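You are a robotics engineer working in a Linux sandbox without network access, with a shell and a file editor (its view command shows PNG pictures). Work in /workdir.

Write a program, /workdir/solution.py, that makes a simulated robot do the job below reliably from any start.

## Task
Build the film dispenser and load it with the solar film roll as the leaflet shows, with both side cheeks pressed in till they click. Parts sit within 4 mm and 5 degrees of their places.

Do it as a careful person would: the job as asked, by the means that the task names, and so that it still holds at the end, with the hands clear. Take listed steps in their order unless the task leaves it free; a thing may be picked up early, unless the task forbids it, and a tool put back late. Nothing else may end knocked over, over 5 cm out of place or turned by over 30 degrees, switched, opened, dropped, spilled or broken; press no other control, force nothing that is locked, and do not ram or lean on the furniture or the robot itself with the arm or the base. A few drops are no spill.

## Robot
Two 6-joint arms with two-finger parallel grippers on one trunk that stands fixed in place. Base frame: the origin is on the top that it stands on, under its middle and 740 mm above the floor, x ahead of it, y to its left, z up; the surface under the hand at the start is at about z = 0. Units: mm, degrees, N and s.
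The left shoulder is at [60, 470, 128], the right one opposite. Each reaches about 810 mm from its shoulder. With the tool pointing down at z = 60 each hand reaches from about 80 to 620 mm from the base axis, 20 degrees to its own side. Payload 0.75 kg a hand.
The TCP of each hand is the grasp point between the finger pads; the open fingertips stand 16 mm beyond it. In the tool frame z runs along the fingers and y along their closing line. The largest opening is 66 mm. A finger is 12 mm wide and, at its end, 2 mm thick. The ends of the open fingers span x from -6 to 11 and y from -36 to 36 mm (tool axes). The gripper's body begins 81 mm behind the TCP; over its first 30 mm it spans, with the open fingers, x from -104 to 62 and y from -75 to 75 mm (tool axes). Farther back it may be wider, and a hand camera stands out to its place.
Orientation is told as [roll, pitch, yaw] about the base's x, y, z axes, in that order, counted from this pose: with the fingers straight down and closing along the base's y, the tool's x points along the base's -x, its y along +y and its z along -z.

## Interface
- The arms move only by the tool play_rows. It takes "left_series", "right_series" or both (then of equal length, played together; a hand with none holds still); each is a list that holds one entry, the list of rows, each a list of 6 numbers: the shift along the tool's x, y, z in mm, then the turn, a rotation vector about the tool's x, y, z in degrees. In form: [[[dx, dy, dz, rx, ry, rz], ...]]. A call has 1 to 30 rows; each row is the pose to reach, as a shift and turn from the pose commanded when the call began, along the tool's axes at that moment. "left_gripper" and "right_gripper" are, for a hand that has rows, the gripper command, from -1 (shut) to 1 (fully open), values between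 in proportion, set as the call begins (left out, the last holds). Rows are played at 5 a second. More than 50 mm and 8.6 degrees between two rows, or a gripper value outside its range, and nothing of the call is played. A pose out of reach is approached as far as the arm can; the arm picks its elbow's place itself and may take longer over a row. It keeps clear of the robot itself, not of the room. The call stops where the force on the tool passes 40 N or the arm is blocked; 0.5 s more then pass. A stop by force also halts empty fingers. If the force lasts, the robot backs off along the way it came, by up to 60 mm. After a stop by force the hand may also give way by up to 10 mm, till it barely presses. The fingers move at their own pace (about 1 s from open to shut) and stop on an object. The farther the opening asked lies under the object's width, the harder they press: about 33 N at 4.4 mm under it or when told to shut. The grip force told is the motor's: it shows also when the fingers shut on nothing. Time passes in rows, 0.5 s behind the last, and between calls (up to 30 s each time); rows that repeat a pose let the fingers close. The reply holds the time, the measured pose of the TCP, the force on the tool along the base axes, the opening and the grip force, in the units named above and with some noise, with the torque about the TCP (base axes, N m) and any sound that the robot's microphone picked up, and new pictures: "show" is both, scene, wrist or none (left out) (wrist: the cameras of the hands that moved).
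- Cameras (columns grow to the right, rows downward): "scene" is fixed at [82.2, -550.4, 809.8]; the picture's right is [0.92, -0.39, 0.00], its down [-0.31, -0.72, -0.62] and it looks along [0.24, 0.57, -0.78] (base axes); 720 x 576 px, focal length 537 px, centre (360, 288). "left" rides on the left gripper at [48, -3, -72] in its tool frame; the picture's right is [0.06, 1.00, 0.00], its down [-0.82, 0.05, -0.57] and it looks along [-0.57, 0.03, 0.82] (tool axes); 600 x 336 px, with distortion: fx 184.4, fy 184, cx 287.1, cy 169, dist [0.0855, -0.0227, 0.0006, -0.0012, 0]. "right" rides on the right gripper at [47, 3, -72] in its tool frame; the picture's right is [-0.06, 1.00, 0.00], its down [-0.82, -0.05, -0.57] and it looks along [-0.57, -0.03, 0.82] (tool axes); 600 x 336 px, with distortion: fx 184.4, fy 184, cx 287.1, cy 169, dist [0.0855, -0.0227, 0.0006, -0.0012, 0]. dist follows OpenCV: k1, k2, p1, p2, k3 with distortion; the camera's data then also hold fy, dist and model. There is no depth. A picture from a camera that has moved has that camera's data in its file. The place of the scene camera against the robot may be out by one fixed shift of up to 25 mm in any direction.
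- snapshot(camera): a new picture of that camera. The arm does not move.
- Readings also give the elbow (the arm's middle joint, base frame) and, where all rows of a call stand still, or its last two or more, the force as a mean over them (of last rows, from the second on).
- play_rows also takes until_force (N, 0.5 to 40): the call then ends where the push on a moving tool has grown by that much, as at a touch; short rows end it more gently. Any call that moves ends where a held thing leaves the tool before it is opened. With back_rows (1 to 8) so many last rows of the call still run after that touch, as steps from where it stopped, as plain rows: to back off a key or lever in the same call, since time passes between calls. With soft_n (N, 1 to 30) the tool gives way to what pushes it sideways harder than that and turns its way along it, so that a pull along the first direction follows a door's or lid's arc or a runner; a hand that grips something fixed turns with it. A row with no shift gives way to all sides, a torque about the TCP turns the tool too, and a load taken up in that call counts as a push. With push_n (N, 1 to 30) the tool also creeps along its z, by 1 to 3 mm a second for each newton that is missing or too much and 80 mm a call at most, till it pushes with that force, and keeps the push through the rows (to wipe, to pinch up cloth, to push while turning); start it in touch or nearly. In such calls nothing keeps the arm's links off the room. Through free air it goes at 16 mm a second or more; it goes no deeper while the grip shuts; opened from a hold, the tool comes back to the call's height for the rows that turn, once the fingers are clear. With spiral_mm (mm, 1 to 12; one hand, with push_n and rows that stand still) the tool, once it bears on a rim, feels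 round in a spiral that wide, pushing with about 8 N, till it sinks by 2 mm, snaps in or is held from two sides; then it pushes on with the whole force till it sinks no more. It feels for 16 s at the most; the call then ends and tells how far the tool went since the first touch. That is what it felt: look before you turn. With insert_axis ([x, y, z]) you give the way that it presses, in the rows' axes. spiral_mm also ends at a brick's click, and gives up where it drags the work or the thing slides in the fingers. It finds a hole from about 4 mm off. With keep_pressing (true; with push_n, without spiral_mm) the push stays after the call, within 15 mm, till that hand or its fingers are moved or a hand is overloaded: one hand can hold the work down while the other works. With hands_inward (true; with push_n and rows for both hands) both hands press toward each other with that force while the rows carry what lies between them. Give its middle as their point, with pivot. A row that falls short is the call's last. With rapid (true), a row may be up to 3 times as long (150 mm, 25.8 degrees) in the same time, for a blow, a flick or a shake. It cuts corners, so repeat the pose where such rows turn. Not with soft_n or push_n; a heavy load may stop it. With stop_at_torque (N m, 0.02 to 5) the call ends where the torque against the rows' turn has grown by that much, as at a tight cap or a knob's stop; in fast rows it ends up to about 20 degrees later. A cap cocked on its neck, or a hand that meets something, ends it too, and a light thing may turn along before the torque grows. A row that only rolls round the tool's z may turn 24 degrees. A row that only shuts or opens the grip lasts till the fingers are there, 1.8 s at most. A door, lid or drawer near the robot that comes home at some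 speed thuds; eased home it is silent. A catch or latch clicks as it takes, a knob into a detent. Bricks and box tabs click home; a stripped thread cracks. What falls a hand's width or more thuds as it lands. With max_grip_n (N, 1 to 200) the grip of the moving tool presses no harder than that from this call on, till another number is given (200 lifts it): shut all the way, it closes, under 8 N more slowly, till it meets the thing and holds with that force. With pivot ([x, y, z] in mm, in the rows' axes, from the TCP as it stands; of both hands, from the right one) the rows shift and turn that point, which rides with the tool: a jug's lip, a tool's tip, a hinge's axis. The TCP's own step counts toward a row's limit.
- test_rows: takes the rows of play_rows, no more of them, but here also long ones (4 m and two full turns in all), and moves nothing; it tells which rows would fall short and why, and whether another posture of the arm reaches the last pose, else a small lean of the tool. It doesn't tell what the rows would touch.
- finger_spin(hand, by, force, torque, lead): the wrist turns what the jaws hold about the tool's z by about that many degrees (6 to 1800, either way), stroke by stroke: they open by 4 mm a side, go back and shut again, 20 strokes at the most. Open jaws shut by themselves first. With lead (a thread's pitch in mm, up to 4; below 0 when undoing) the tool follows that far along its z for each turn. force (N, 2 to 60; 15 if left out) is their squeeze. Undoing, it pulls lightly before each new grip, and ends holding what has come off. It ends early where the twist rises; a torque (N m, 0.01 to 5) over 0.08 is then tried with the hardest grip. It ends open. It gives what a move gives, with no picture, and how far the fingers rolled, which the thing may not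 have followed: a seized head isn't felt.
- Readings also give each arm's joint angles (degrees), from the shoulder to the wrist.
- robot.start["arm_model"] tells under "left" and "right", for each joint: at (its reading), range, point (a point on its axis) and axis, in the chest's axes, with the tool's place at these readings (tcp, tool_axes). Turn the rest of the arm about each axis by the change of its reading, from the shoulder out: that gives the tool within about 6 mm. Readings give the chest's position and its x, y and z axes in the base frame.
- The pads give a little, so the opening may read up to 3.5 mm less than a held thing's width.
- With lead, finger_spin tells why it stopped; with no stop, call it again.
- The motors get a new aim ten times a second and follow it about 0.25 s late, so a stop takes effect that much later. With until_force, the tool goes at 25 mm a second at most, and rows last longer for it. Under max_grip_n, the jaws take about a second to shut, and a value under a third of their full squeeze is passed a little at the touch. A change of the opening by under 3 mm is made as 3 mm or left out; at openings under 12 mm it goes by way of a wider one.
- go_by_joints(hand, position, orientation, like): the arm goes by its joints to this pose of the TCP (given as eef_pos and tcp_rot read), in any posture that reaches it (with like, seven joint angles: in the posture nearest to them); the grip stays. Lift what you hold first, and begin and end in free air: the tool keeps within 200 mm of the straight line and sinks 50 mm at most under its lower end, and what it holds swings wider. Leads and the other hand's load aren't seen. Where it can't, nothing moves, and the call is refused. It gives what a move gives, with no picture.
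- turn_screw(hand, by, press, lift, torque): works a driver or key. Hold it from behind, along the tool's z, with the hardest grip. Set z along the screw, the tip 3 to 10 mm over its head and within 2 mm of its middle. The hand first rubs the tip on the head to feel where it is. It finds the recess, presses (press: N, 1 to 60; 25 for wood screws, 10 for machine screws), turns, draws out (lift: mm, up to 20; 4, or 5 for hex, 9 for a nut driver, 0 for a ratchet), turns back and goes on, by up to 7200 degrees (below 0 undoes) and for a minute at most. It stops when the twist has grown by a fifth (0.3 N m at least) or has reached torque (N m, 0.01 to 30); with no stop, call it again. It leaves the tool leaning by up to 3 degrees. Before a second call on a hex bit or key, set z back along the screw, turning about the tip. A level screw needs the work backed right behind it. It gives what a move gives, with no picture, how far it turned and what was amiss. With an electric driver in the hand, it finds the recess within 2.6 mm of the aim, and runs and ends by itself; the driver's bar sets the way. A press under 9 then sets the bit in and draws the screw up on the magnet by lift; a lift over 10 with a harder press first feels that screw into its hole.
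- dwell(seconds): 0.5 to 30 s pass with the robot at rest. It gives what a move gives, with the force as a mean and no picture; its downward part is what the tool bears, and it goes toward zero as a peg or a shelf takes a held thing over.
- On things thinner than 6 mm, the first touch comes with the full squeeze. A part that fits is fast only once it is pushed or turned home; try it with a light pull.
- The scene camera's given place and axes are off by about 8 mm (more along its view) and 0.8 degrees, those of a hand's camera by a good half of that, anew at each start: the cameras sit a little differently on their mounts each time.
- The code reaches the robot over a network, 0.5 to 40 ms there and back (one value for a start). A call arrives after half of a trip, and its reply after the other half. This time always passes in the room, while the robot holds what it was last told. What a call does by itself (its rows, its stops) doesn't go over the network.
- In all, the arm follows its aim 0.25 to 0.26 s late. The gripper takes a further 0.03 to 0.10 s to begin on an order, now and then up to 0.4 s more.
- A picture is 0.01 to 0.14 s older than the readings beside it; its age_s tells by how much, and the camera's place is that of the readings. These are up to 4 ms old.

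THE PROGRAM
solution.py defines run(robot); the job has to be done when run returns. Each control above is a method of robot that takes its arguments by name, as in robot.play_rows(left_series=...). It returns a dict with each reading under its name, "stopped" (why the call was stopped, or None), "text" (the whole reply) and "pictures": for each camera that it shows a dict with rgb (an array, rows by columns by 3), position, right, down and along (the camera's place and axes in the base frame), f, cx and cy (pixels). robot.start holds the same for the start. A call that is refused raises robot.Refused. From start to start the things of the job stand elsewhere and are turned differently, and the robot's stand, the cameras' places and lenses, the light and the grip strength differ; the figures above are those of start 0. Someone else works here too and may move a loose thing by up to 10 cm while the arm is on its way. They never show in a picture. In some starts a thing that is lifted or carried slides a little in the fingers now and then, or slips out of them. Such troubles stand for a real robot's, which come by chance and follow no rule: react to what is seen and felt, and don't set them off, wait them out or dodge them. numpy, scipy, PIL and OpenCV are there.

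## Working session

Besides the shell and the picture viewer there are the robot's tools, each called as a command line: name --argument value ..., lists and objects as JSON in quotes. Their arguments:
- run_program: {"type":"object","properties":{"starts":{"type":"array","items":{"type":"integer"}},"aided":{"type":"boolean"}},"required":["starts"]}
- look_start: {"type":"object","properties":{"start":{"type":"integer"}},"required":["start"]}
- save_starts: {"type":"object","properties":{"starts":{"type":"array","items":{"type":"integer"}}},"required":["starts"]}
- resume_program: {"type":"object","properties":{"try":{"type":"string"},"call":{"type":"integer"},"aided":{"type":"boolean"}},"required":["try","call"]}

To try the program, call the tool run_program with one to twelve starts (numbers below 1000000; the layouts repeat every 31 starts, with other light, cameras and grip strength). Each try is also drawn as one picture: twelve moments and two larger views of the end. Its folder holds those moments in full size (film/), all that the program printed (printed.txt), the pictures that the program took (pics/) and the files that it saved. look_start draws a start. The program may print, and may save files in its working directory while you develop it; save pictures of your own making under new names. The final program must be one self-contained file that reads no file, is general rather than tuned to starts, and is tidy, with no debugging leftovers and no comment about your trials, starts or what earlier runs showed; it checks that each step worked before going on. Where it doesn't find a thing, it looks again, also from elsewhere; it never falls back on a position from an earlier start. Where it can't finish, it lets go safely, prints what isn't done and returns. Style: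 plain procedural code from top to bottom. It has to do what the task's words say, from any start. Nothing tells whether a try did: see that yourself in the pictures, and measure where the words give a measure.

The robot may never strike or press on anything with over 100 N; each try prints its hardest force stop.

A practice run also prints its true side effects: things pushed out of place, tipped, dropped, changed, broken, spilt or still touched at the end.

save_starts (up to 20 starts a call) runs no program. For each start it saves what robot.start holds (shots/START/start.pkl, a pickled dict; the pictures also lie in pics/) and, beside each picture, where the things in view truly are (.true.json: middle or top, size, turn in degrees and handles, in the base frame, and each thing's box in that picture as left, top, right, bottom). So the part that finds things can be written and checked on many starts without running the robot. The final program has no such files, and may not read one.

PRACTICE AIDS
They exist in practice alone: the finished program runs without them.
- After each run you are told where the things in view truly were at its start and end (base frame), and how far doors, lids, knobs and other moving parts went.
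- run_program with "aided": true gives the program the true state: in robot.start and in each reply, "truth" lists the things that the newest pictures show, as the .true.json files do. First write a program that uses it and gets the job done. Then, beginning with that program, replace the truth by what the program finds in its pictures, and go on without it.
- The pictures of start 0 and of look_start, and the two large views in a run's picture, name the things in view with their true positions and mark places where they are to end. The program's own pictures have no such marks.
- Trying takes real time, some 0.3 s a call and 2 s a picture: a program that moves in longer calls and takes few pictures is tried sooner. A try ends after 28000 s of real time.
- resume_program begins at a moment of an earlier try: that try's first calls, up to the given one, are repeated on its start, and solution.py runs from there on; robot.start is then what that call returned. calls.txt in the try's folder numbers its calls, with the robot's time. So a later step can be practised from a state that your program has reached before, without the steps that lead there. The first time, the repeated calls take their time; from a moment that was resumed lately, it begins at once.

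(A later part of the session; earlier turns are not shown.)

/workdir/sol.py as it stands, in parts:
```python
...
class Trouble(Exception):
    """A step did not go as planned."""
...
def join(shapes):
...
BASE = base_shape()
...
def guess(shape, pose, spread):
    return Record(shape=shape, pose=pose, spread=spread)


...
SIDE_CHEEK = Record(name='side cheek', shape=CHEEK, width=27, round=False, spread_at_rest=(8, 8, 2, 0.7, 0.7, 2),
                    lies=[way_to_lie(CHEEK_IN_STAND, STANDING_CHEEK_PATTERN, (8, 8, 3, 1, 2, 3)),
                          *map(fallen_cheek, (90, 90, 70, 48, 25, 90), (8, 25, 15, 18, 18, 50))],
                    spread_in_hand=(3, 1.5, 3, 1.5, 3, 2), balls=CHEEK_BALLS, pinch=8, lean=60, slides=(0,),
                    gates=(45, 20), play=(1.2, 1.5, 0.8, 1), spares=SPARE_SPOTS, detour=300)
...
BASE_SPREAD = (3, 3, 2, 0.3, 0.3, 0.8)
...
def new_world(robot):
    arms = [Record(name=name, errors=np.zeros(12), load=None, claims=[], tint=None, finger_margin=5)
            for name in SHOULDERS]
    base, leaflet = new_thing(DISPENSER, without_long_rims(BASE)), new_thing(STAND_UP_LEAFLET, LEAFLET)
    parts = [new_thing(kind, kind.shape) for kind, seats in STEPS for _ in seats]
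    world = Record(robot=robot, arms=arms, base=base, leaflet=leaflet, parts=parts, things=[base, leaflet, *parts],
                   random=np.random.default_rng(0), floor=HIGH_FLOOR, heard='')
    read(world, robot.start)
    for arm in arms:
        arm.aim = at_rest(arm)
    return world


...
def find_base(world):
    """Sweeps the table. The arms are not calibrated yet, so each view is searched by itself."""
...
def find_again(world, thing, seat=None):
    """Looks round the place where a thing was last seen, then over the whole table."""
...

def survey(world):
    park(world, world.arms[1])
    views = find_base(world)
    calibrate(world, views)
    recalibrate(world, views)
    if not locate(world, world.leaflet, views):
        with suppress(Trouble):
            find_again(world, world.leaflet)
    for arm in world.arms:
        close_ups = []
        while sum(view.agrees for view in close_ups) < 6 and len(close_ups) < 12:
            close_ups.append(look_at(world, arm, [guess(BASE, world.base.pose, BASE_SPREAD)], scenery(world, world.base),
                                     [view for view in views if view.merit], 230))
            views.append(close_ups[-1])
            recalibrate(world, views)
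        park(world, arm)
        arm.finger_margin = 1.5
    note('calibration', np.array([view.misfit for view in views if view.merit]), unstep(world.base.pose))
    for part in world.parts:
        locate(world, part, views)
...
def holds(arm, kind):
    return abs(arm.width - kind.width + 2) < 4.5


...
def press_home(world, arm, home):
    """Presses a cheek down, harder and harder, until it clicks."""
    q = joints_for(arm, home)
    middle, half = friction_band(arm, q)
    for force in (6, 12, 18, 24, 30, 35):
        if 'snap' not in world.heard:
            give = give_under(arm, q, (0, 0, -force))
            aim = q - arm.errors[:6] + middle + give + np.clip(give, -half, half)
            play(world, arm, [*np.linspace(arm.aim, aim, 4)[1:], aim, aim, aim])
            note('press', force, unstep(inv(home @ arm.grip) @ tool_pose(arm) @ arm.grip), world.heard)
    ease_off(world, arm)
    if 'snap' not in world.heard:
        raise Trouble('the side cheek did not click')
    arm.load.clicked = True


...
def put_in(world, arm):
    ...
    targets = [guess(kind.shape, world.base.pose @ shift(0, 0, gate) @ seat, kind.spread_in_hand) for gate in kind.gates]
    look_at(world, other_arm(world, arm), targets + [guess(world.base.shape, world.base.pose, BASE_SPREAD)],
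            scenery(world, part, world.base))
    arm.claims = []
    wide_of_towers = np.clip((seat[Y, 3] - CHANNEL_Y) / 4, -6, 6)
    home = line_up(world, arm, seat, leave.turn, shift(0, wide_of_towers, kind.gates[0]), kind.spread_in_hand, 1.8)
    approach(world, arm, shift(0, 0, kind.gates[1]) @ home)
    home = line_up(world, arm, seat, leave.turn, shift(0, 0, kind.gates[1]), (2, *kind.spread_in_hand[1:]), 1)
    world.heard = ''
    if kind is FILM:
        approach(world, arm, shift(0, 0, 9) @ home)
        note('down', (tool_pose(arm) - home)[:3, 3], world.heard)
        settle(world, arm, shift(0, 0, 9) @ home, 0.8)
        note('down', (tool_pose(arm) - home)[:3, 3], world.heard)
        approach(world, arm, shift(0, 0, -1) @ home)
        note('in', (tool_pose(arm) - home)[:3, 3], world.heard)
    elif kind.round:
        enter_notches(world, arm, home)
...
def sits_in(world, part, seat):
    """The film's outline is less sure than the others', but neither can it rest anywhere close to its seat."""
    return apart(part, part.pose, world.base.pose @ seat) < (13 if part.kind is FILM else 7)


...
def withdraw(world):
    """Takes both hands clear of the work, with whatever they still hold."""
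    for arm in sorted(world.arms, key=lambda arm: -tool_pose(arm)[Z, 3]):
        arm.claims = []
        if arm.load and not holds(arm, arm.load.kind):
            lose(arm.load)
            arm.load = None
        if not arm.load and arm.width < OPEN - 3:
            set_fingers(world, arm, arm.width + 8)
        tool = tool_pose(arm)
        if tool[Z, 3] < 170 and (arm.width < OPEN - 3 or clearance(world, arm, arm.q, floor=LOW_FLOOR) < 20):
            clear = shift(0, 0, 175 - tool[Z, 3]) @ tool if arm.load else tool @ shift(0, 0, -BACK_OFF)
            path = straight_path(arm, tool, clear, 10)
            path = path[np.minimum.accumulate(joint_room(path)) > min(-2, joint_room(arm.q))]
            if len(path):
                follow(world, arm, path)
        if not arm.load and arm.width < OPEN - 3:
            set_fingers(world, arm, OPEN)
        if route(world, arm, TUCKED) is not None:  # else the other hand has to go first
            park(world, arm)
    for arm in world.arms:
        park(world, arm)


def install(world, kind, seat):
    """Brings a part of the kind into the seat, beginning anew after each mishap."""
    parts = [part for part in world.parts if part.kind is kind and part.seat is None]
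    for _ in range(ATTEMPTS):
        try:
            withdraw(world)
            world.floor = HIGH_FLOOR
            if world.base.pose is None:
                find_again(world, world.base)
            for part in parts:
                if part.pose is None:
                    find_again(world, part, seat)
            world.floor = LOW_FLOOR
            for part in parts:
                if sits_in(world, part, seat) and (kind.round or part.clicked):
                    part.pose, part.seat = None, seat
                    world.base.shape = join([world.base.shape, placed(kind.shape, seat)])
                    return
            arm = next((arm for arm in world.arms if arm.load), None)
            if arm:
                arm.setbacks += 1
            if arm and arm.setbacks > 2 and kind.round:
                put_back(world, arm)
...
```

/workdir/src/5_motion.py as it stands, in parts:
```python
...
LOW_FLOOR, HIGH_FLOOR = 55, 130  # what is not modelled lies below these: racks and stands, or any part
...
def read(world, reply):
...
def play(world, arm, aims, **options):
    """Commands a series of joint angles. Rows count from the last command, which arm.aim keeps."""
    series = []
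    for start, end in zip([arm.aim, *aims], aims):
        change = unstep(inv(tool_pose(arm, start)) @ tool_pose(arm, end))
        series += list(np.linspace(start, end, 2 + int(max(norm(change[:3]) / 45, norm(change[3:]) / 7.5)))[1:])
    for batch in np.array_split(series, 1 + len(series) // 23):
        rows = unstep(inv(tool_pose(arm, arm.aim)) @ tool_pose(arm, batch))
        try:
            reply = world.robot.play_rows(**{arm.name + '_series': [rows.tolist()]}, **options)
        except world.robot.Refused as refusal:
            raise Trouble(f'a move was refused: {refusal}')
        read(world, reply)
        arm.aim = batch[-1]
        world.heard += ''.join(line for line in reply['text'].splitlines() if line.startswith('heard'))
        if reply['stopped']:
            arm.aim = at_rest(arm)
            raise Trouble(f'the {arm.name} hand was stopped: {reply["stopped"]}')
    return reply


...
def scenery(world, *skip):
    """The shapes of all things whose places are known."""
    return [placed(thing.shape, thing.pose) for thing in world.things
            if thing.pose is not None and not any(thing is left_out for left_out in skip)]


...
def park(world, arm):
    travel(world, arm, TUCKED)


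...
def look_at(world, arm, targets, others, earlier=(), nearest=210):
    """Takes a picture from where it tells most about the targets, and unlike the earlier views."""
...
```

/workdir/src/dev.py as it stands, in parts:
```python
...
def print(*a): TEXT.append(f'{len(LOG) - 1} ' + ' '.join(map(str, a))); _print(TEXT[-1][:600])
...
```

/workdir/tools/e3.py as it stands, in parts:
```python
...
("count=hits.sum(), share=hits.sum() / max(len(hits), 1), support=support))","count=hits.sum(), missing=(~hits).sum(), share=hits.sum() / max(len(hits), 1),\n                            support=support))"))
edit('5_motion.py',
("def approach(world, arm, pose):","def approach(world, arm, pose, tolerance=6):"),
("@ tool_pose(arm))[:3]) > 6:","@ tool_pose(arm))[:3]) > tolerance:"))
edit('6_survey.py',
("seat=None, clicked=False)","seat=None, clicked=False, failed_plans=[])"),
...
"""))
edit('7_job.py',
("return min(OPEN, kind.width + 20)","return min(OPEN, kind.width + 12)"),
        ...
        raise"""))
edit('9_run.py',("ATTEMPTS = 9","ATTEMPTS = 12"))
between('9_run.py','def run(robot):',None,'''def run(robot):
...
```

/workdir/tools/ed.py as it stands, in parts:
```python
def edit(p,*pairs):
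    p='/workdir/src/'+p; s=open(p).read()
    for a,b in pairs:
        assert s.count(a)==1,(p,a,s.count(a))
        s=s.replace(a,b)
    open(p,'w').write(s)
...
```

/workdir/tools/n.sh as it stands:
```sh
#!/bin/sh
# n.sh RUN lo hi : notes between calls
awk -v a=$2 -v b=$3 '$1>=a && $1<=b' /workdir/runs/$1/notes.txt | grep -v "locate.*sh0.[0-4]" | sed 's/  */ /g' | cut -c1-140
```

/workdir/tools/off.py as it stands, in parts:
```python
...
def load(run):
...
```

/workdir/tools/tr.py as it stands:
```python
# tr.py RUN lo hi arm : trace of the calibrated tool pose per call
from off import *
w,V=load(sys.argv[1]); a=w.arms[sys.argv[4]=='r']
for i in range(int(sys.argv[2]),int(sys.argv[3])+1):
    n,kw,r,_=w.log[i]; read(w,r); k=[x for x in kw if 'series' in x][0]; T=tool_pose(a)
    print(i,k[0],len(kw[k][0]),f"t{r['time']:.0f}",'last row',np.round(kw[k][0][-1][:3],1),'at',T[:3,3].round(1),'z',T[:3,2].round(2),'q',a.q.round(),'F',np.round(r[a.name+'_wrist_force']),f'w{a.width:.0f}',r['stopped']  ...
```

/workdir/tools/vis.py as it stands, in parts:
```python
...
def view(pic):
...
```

```bash
cd /workdir/runs; ls -d 0{15,16,20,21,22,23,29,30,31}_* | wc -l; cat 0{15,16,20,21,22,23,29,30,31}_*/notes.txt | grep "While fitting" | sed 's/^[0-9]* While fitting the //; s/stopped in row.*the held/the held/; s/; the commanded.*//; s/left hand\|right hand/hand/g' | sort | uniq -c | sort -rn; cd ../tools; ./n.sh 031_start123 150 195 | cut -c1-110;  ./py tr.py 031_start123 160 166 l | cut -c1-170; cat slips.py
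```

```text
94
     51 brake roller: the brake roller is not where it was.
     23 side cheek: the hand cannot bring the side cheek to its seat.
     18 side cheek: something is in the way of the hand.
     15 guide roller: the guide roller is not where it was.
     13 guide roller: the hand was stopped: the held thing left the tool
     13 film roll: the film roll is not where it was.
     13 film roll: something is in the way of the hand.
     11 carrying roller: the base is not where it was.
     11 brake roller: the hand was stopped: the held thing left the tool
     11 brake roller: the hand has no clear way.
      9 carrying roller: something is in the way of the hand.
      9 brake roller: no hand can bring the brake roller to its seat.
      8 carrying roller: the carrying roller is not where it was.
      6 guide roller: the hand has no clear way.
      6 carrying roller: the hand was stopped: the held thing left the tool
      4 side cheek: the side cheek cannot be made out in the hand.
      4 side cheek: the hand was stopped: the held thing left the tool
      3 side cheek: the base is not where it was.
      3 guide roller: the hand cannot bring the guide roller to its seat.
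      3 film roll: the hand cannot bring the film roll to its seat.
      3 film roll: the film roll was not seen to sit in its seat.
      3 carrying roller: the carrying roller cannot be made out in the hand.
      3 brake roller: something is in the way of the hand.
      2 guide roller: the guide roller was not seen to sit in its seat.
      1 guide roller: the hand found no place to look from.
      1 guide roller: the guide roller was not found.
      1 guide roller: the base is not where it was.
      1 carrying roller: the hand cannot reach there.
      1 brake roller: the hand was stopped: stopped in row 5 (hand): the force on the tool passed its limit at 40 N (the readings are from after the stop)
      1 brake roller: the brake roller was not seen to sit in its seat.
      1 brake roller: the brake roller cannot be made out in the hand.
 151 part -0.0 0.0 0.0 0.0 -0.0 0.0 n129 b0 sh0.85 sup0.82 sd 0.2 0.1 0.7
 151 base -0.0 0.0 0.0 0.1 -0.0 0.0 n341 b1 sh0.84 sup0.87 sd 0.2 0.2 0.4
 151 seated 0.3 -0.0 0.1 0.3 0.1 -0.1
 154 PLAN carrying roller left 29 lean/slide/roll 30 0 0 
 157 above -2.9 -0.1 -0.3 0.0 0.2 0.2 n107 b0 sh1.00 sup1.00 sd 2.9 0.1 1.4
 161 above -0.4 0.0 -0.5 0.0 -0.0 -0.1 n116 b0 sh1.00 sup1.00 sd 3.3 0.1 1.0
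165 While fitting the carrying roller: something is in the way of the left hand.
 178 locate carrying roller 509.4 277.2 12.9 -0.2 0.2 87.6 n293 b0 sh0.97 sup0.84 sd 0.9 0.7 1.0
 178 locate carrying roller 509.4 277.2 12.8 -0.2 0.2 87.6 n293 b0 sh0.97 sup0.84 sd 0.9 0.7 1.0
 180 PLAN carrying roller left 29 lean/slide/roll 30 0 0 
 183 above -2.5 0.3 -0.5 -0.0 0.2 -0.0 n89 b0 sh0.84 sup0.81 sd 3.0 0.2 1.6
 187 above -0.2 -0.2 -0.2 0.0 0.1 0.1 n95 b0 sh0.81 sup0.77 sd 3.4 0.2 1.4
 190 above 0.8 0.1 -0.8 0.0 -0.3 -0.0 n92 b5 sh0.71 sup0.66 sd 3.9 0.3 1.2
 191 shut 21.2 -0.4 -0.4 -2.1 0.3 0.4 -0.1
160 l 4 t452 last row [ 1.   0.8 -0.2] at [509.3 270.   63.4] z [ 0.02  0.5  -0.87] q [ -34.   42.   62.   25.   92. -124.] F [-4.  1. -2.] w34 
161 l 1 t452 last row [ 0. -0.  0.] at [509.4 269.9  63.5] z [ 0.02  0.5  -0.87] q [ -34.   42.   62.   25.   92. -124.] F [-3.  2.  0.] w34 
162 l 7 t454 last row [11.1  0.  18.1] at [508.3 270.1  41.5] z [ 0.02  0.49 -0.87] q [ -34.   43.   64.   25.   89. -126.] F [ 3. -1. -0.] w34 
163 l 7 t456 last row [11.2  0.3 18.7] at [509.2 267.8  36.5] z [ 0.04  0.5  -0.87] q [ -34.   43.   65.   26.   88. -126.] F [-7.  2. 15.] w35 
164 l 7 t458 last row [1.6 0.1 3.7] at [510.  265.9  35.6] z [ 0.05  0.5  -0.87] q [ -35.   44.   65.   26.   87. -126.] F [-8.  3. 17.] w35 
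165 l 4 t460 last row [ -6.3  -1.5 -19. ] at [509.6 265.9  35.6] z [ 0.04  0.5  -0.87] q [ -35.   44.   65.   26.   88. -126.] F [-2.  2. -2.] w34 
166 l 7 t462 last row [-0. -0.  0.] at [511.1 265.5  35.6] z [ 0.06  0.5  -0.87] q [ -35.   44.   65.   26.   87. -126.] F [ 8. -6.  1.] w42 
from off import *
import os
for r in sorted(glob.glob('/workdir/runs/01[4-9]*')+glob.glob('/workdir/runs/0[2-9]*')):
    if not os.path.exists(r+'/notes.txt'): continue
    L=[l for l in open(r+'/notes.txt') if 'left the tool' in l]
    if not L: continue
    log=pickle.load(open(r+'/log.pkl','rb'))[0]; T=open(r+'/notes.txt').read().split('\n')
    for l in L:
        i=int(l.split()[0]); h='left' if 'left hand' in l else 'right'; shut=max(int(t.split()[0]) for t in T if ' shut ' in t and int(t.split()[0])<i)
        print(r[-11:],i,l.split(':')[0].split('the ')[1],'calls after grip',i-shut,'s',round(log[i][2]['time']-log[shut][2]['time'],1),'from',np.round(log[shut][2][h+'_eef_pos']),'at',np.round(log[i][2][h+'_eef_pos']))
```

```bash
cd /workdir/tools; cat > t27.py <<'EOF'
import pickle,glob,re,sys,collections
sys.path[:0]=['/workdir']
C=collections.Counter(); P=collections.Counter(); mx=[]
for f in sorted(glob.glob('/workdir/runs/0[23]*/log.pkl')):
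    if '/022' in f: continue
    L=pickle.load(open(f,'rb'))[0]; T=open(f.replace('log.pkl','notes.txt')).read().split('\n')
    plans=[(int(t.split()[0]),t.split()[2]) for t in T if ' PLAN ' in t]; press={int(t.split()[0]):t.split()[2] for t in T if ' press ' in t}
    for i,(n,kw,r,_) in enumerate(L[1:],1):
        for l in r['text'].splitlines():
            if l.startswith('heard'):
                k=[p for j,p in plans if j<i]; C[(k[-1] if k else '',re.sub(r'[\d.]+','#',l)[:90])]+=1
                if 'snap' in l: P[press.get(i,'early')]+=1
        if i in press: mx.append(max(sum(x*x for x in r[h+'_wrist_force'])**.5 for h in('left','right')))
for k,v in sorted(C.items()): print(v,k)
print(P,sorted(mx)[-5:])
EOF
./py t27.py
```

```text
1 ('guide', 'heard: thud')
128 ('side', 'heard: snap')
1 ('side', 'heard: thud')
Counter({'12': 115, '6': 9, '18': 4}) [21.790364843205356, 22.200450445880595, 22.270608433538587, 26.02325882744127, 29.42193059607068]
```

```bash
cd /workdir/tools; cat > e_.py <<'EOF'
from ed import *
edit('5_motion.py',('''        world.heard += ''.join(line for line in reply['text'].splitlines() if line.startswith('heard'))
''','''        if arm.load and any(line.startswith('heard') and 'snap' in line for line in reply['text'].splitlines()):
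            arm.load.clicked = arm.load.kind is SIDE_CHEEK
'''))
edit('6_survey.py',(", floor=HIGH_FLOOR, heard='')",", floor=HIGH_FLOOR)"),
('''    park(world, world.arms[1])
    views = find_base(world)''','''    views = find_base(world)'''),
('''            close_ups.append(look_at(world, arm, [guess(BASE, world.base.pose, BASE_SPREAD)], scenery(world, world.base),
                                     [view for view in views if view.merit], 230))
''','''            close_ups.append(look_at(world, arm, [guess(BASE, world.base.pose, BASE_SPREAD)],
                                     scenery(world, world.base), [view for view in views if view.merit], 230))
'''),
('''def survey(world):
''','''def survey(world):
    """Finds the base and the leaflet, calibrates both arms by close-ups of the base, and then finds the parts."""
'''))
s=open('/workdir/src/7_job.py').read().replace(', world.heard)',')'); open('/workdir/src/7_job.py','w').write(s)
edit('7_job.py',("        if 'snap' not in world.heard:\n            give","        if not arm.load.clicked:\n            give"),
("""    if 'snap' not in world.heard:
        raise Trouble('the side cheek did not click')
    arm.load.clicked = True
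""","""    if not arm.load.clicked:
        raise Trouble('the side cheek did not click')
"""),("    world.heard = ''\n",""))
edit('9_run.py',('if arm.load and not holds(arm, arm.load.kind):','if arm.load and (arm.load.clicked or not holds(arm, arm.load.kind)):'),
('''                if part.pose is None:
                    find_again(world, part, seat)''','''                if part.pose is None and not part.clicked:
                    find_again(world, part, seat)'''),
('if sits_in(world, part, seat) and (kind.round or part.clicked):','if part.clicked or kind.round and sits_in(world, part, seat):'),
('''def install(''','''def get_bearings(world):
    for _ in range(3):
        try:
            withdraw(world)
            return survey(world)
        except Trouble as trouble:
            print(f'While surveying the table: {trouble}.')
    raise Trouble('the table could not be surveyed')


def install('''),('''        survey(world)
        for kind''','''        get_bearings(world)
        for kind'''))
EOF
python3 e_.py; cd ..; cat > build.sh <<'EOF'
#!/bin/sh
cd /workdir/src; cat [1-9]_*.py > ../sol.py
if [ "$1" = final ]; then grep -vE '^ +(note|report|note_plan)\(|view\.misfit = ' ../sol.py > ../solution.py; else cat ../sol.py dev.py $1 > ../solution.py; fi
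cd ..; python3 -c "import solution"
EOF
./build.sh final; wc solution.py; awk 'length>120{print FILENAME":"NR": "length}' solution.py; python3 -m pyflakes solution.py 2>&1 | head; grep -n "heard\|note\|report" solution.py; sed -n '/choosing how to hold/,$p' solution.py | sed -n '/putting a part into/,$p'
```

```text
 1536  9647 76106 solution.py
solution.py:490: 122
solution.py:1411: 121
python3.13: No module named pyflakes
707:        if arm.load and any(line.startswith('heard') and 'snap' in line for line in reply['text'].splitlines()):
# ---------------------------------------------------------------- putting a part into its seat

def sight(world, arm, part, pose, spread):
    """Both hands look at a part and the base. Gives their poses as this arm would have to reach for them."""
    views = [look(world, each) for each in (arm, other_arm(world, arm))]
    found, base = firm_fit(world, views, [guess(part.shape, pose, spread),
                                          guess(world.base.shape, world.base.pose, BASE_SPREAD)],
                           scenery(world, part, world.base))
    if not borne_out(base):
        lose(world.base)
        raise Trouble('the base is not where it was')
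    world.base.pose = flat(base.pose)
    return found, base.pose


def line_up(world, arm, seat, way, gate, spread, slack):
    """Brings the held part to a gate over its seat. Gives the tool's pose for the seat itself."""
    part = arm.load
    for _ in range(4):
        found, base = sight(world, arm, part, part.pose, spread)
        if not borne_out(found):
            raise Trouble(f'the {part.kind.name} cannot be made out in the hand')
        arm.grip = inv(tool_pose(arm)) @ found.pose
        over = base @ gate @ seat @ way
        miss = unstep(inv(over) @ found.pose)
        faults = [*miss[:2], miss[5], norm(miss[3 + part.kind.round:5])]
        if norm(np.divide(faults, part.kind.play)) < slack and abs(miss[Z]) < 3 * slack:
            break
        settle(world, arm, over @ inv(arm.grip), 0.4, 8)
    return base @ seat @ way @ inv(arm.grip)


def enter_channel(world, arm, home):
    """The channel is hardly longer than the cheek. So one corner goes in first and finds the end wall."""
    def tool_for(along, over_wall, tilt):
        corner = shift(0, -75, -CHEEK_FOOT)
        cheek = shift(0, along, END_WALL_TOP - PLATE_TOP + over_wall) @ corner @ turn(X, tilt) @ inv(corner)
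        return home @ arm.grip @ cheek @ inv(arm.grip)

    settle(world, arm, tool_for(3, 6, 4), 0.7, 6)
    for pose in tool_for(3, -7, 4), tool_for(-2.5, -7, 4), tool_for(-2.5, -7, 0), shift(0, 0, -1) @ home:
        approach(world, arm, pose)


def enter_notches(world, arm, home):
    """A roller is hardly shorter than the gap between the cheeks. So one end goes in first and finds its cheek."""
    def tool_for(along, aside, height, tilt):
        middle = shift(0, 0, (home @ arm.grip)[Z, 3]) @ flat(home @ arm.grip)
        return middle @ shift(along, aside, height) @ turn(Y, tilt) @ inv(middle) @ home

    for pose in tool_for(3, 0, 29, 0), tool_for(3, 0, 24, -3), tool_for(-3, 0, 24, -3), tool_for(-3, 0, 14, 0):
        approach(world, arm, pose)
    for aside in 0, 2, -2:  # a pin may catch on the mouth of its notch
        with suppress(Blocked):
            return approach(world, arm, tool_for(0, aside, -1, 0))
    raise Blocked('the pins do not go into their notches')


def press_home(world, arm, home):
    """Presses a cheek down, harder and harder, until it clicks."""
    q = joints_for(arm, home)
    middle, half = friction_band(arm, q)
    for force in (6, 12, 18, 24, 30, 35):
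        if not arm.load.clicked:
            give = give_under(arm, q, (0, 0, -force))
            aim = q - arm.errors[:6] + middle + give + np.clip(give, -half, half)
            play(world, arm, [*np.linspace(arm.aim, aim, 4)[1:], aim, aim, aim])
    ease_off(world, arm)
    if not arm.load.clicked:
        raise Trouble('the side cheek did not click')


def place_in_reach(world, arm):
    """The held part's goal, or else a spare place, with the way to hold the part there."""
    for seat in arm.goal, *arm.load.kind.spares:
        leave = stance_at_seat(world, arm, arm.load, seat, arm.grip)
        if leave:
            return seat, leave
    raise Trouble(f'the {arm.name} hand cannot bring the {arm.load.kind.name} to its seat')


def put_in(world, arm):
    part, kind = arm.load, arm.load.kind
    seat, leave = place_in_reach(world, arm)
    travel(world, arm, leave.postures[2])
    arm.claims = list(leave.postures)
    targets = [guess(kind.shape, world.base.pose @ shift(0, 0, gate) @ seat, kind.spread_in_hand) for gate in kind.gates]
    look_at(world, other_arm(world, arm), targets + [guess(world.base.shape, world.base.pose, BASE_SPREAD)],
            scenery(world, part, world.base))
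    arm.claims = []
    wide_of_towers = np.clip((seat[Y, 3] - CHANNEL_Y) / 4, -6, 6)
    home = line_up(world, arm, seat, leave.turn, shift(0, wide_of_towers, kind.gates[0]), kind.spread_in_hand, 1.8)
    approach(world, arm, shift(0, 0, kind.gates[1]) @ home)
    home = line_up(world, arm, seat, leave.turn, shift(0, 0, kind.gates[1]), (2, *kind.spread_in_hand[1:]), 1)
    if kind is FILM:
        approach(world, arm, shift(0, 0, 9) @ home)
        settle(world, arm, shift(0, 0, 9) @ home, 0.8)
        approach(world, arm, shift(0, 0, -1) @ home)
    elif kind.round:
        enter_notches(world, arm, home)
    elif is_spare(kind, seat):
        approach(world, arm, shift(0, 0, -3) @ home)
    else:
        enter_channel(world, arm, home)
        press_home(world, arm, home)
    let_go(world, arm)
    lose(part)
    found, base = sight(world, arm, part, world.base.pose @ seat, (1.5, 4, 4, ROUND if kind.round else 2, 2, 2))
    part.pose = world.base.pose @ inv(base) @ found.pose
    if not borne_out(found) or not sits_in(world, part, seat):
        lose(part)
        raise Trouble(f'the {kind.name} was not seen to sit in its seat')


def sits_in(world, part, seat):
    """The film's outline is less sure than the others', but neither can it rest anywhere close to its seat."""
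    return apart(part, part.pose, world.base.pose @ seat) < (13 if part.kind is FILM else 7)


# ---------------------------------------------------------------- the job

ATTEMPTS = 12


def withdraw(world):
    """Takes both hands clear of the work, with whatever they still hold."""
    for arm in sorted(world.arms, key=lambda arm: -tool_pose(arm)[Z, 3]):
        arm.claims = []
        if arm.load and (arm.load.clicked or not holds(arm, arm.load.kind)):
            lose(arm.load)
            arm.load = None
        if not arm.load and arm.width < OPEN - 3:
            set_fingers(world, arm, arm.width + 8)
        tool = tool_pose(arm)
        if tool[Z, 3] < 170 and (arm.width < OPEN - 3 or clearance(world, arm, arm.q, floor=LOW_FLOOR) < 20):
            clear = shift(0, 0, 175 - tool[Z, 3]) @ tool if arm.load else tool @ shift(0, 0, -BACK_OFF)
            path = straight_path(arm, tool, clear, 10)
            path = path[np.minimum.accumulate(joint_room(path)) > min(-2, joint_room(arm.q))]
            if len(path):
                follow(world, arm, path)
        if not arm.load and arm.width < OPEN - 3:
            set_fingers(world, arm, OPEN)
        if route(world, arm, TUCKED) is not None:  # else the other hand has to go first
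            park(world, arm)
    for arm in world.arms:
        park(world, arm)


def get_bearings(world):
    for _ in range(3):
        try:
            withdraw(world)
            return survey(world)
        except Trouble as trouble:
            print(f'While surveying the table: {trouble}.')
    raise Trouble('the table could not be surveyed')


def install(world, kind, seat):
    """Brings a part of the kind into the seat, beginning anew after each mishap."""
    parts = [part for part in world.parts if part.kind is kind and part.seat is None]
    for _ in range(ATTEMPTS):
        try:
            withdraw(world)
            world.floor = HIGH_FLOOR
            if world.base.pose is None:
                find_again(world, world.base)
            for part in parts:
                if part.pose is None and not part.clicked:
                    find_again(world, part, seat)
            world.floor = LOW_FLOOR
            for part in parts:
                if part.clicked or kind.round and sits_in(world, part, seat):
                    part.pose, part.seat = None, seat
                    world.base.shape = join([world.base.shape, placed(kind.shape, seat)])
                    return
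            arm = next((arm for arm in world.arms if arm.load), None)
            if arm:
                arm.setbacks += 1
            if arm and arm.setbacks > 2 and kind.round:
                put_back(world, arm)
                continue
            if not arm:
                plan = choose_plan(world, kind, seat)
                arm = plan.arm
                take(world, plan)
            put_in(world, arm)
        except Trouble as trouble:
            print(f'While fitting the {kind.name}: {trouble}.')
    raise Trouble(f'the {kind.name} could not be fitted')


def run(robot):
    world = new_world(robot)
    try:
        get_bearings(world)
        for kind, seats in STEPS:
            supply = [part.pose[:3, 3] for part in world.parts if part.kind is kind and part.pose is not None]
            shoulder = SHOULDERS['right' if supply and supply[0][Y] < 0 else 'left']
            for seat in sorted(seats, key=lambda seat: -norm((world.base.pose @ seat)[:3, 3] - shoulder)):
                install(world, kind, seat)
        print('The dispenser is built and loaded.')
    except Trouble as trouble:
        left_over = ', '.join(part.kind.name for part in world.parts if part.seat is None)
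        print(f'Giving up, because {trouble}. Not fitted: {left_over}.')
        for arm in world.arms:
            with suppress(Trouble):
                withdraw(world)
                if arm.load:
                    put_back(world, arm)
        with suppress(Trouble):
            withdraw(world)
```

```bash
cd /workdir && ls && cat build.sh && wc -l solution.py src/*.py && awk 'length>120{print FILENAME": "FNR": "$0}' solution.py
```

```text
build.sh
keep_014.py
pics
runs
shots
sol.py
solution.py
src
start0
tools
view
#!/bin/sh
cd /workdir/src; cat [1-9]_*.py > ../sol.py
if [ "$1" = final ]; then grep -vE '^ +(note|report|note_plan)\(|view\.misfit = ' ../sol.py > ../solution.py; else cat ../sol.py dev.py $1 > ../solution.py; fi
cd ..; python3 -c "import solution"
  1536 solution.py
    76 src/1_geometry.py
   141 src/2_shapes.py
    95 src/3_arm.py
   357 src/4_vision.py
   234 src/5_motion.py
   254 src/6_survey.py
   303 src/7_job.py
    94 src/9_run.py
    44 src/dev.py
    13 src/x_base.py
    19 src/x_drop.py
    23 src/x_probe.py
     2 src/x_slide.py
  3191 total
solution.py: 490:             deeper = [sample(view.colours, pixels[mine, inner] - depth * edge.normals[mine, None]) for depth in (0, 3, 6)]
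solution.py: 1411:     targets = [guess(kind.shape, world.base.pose @ shift(0, 0, gate) @ seat, kind.spread_in_hand) for gate in kind.gates]
```

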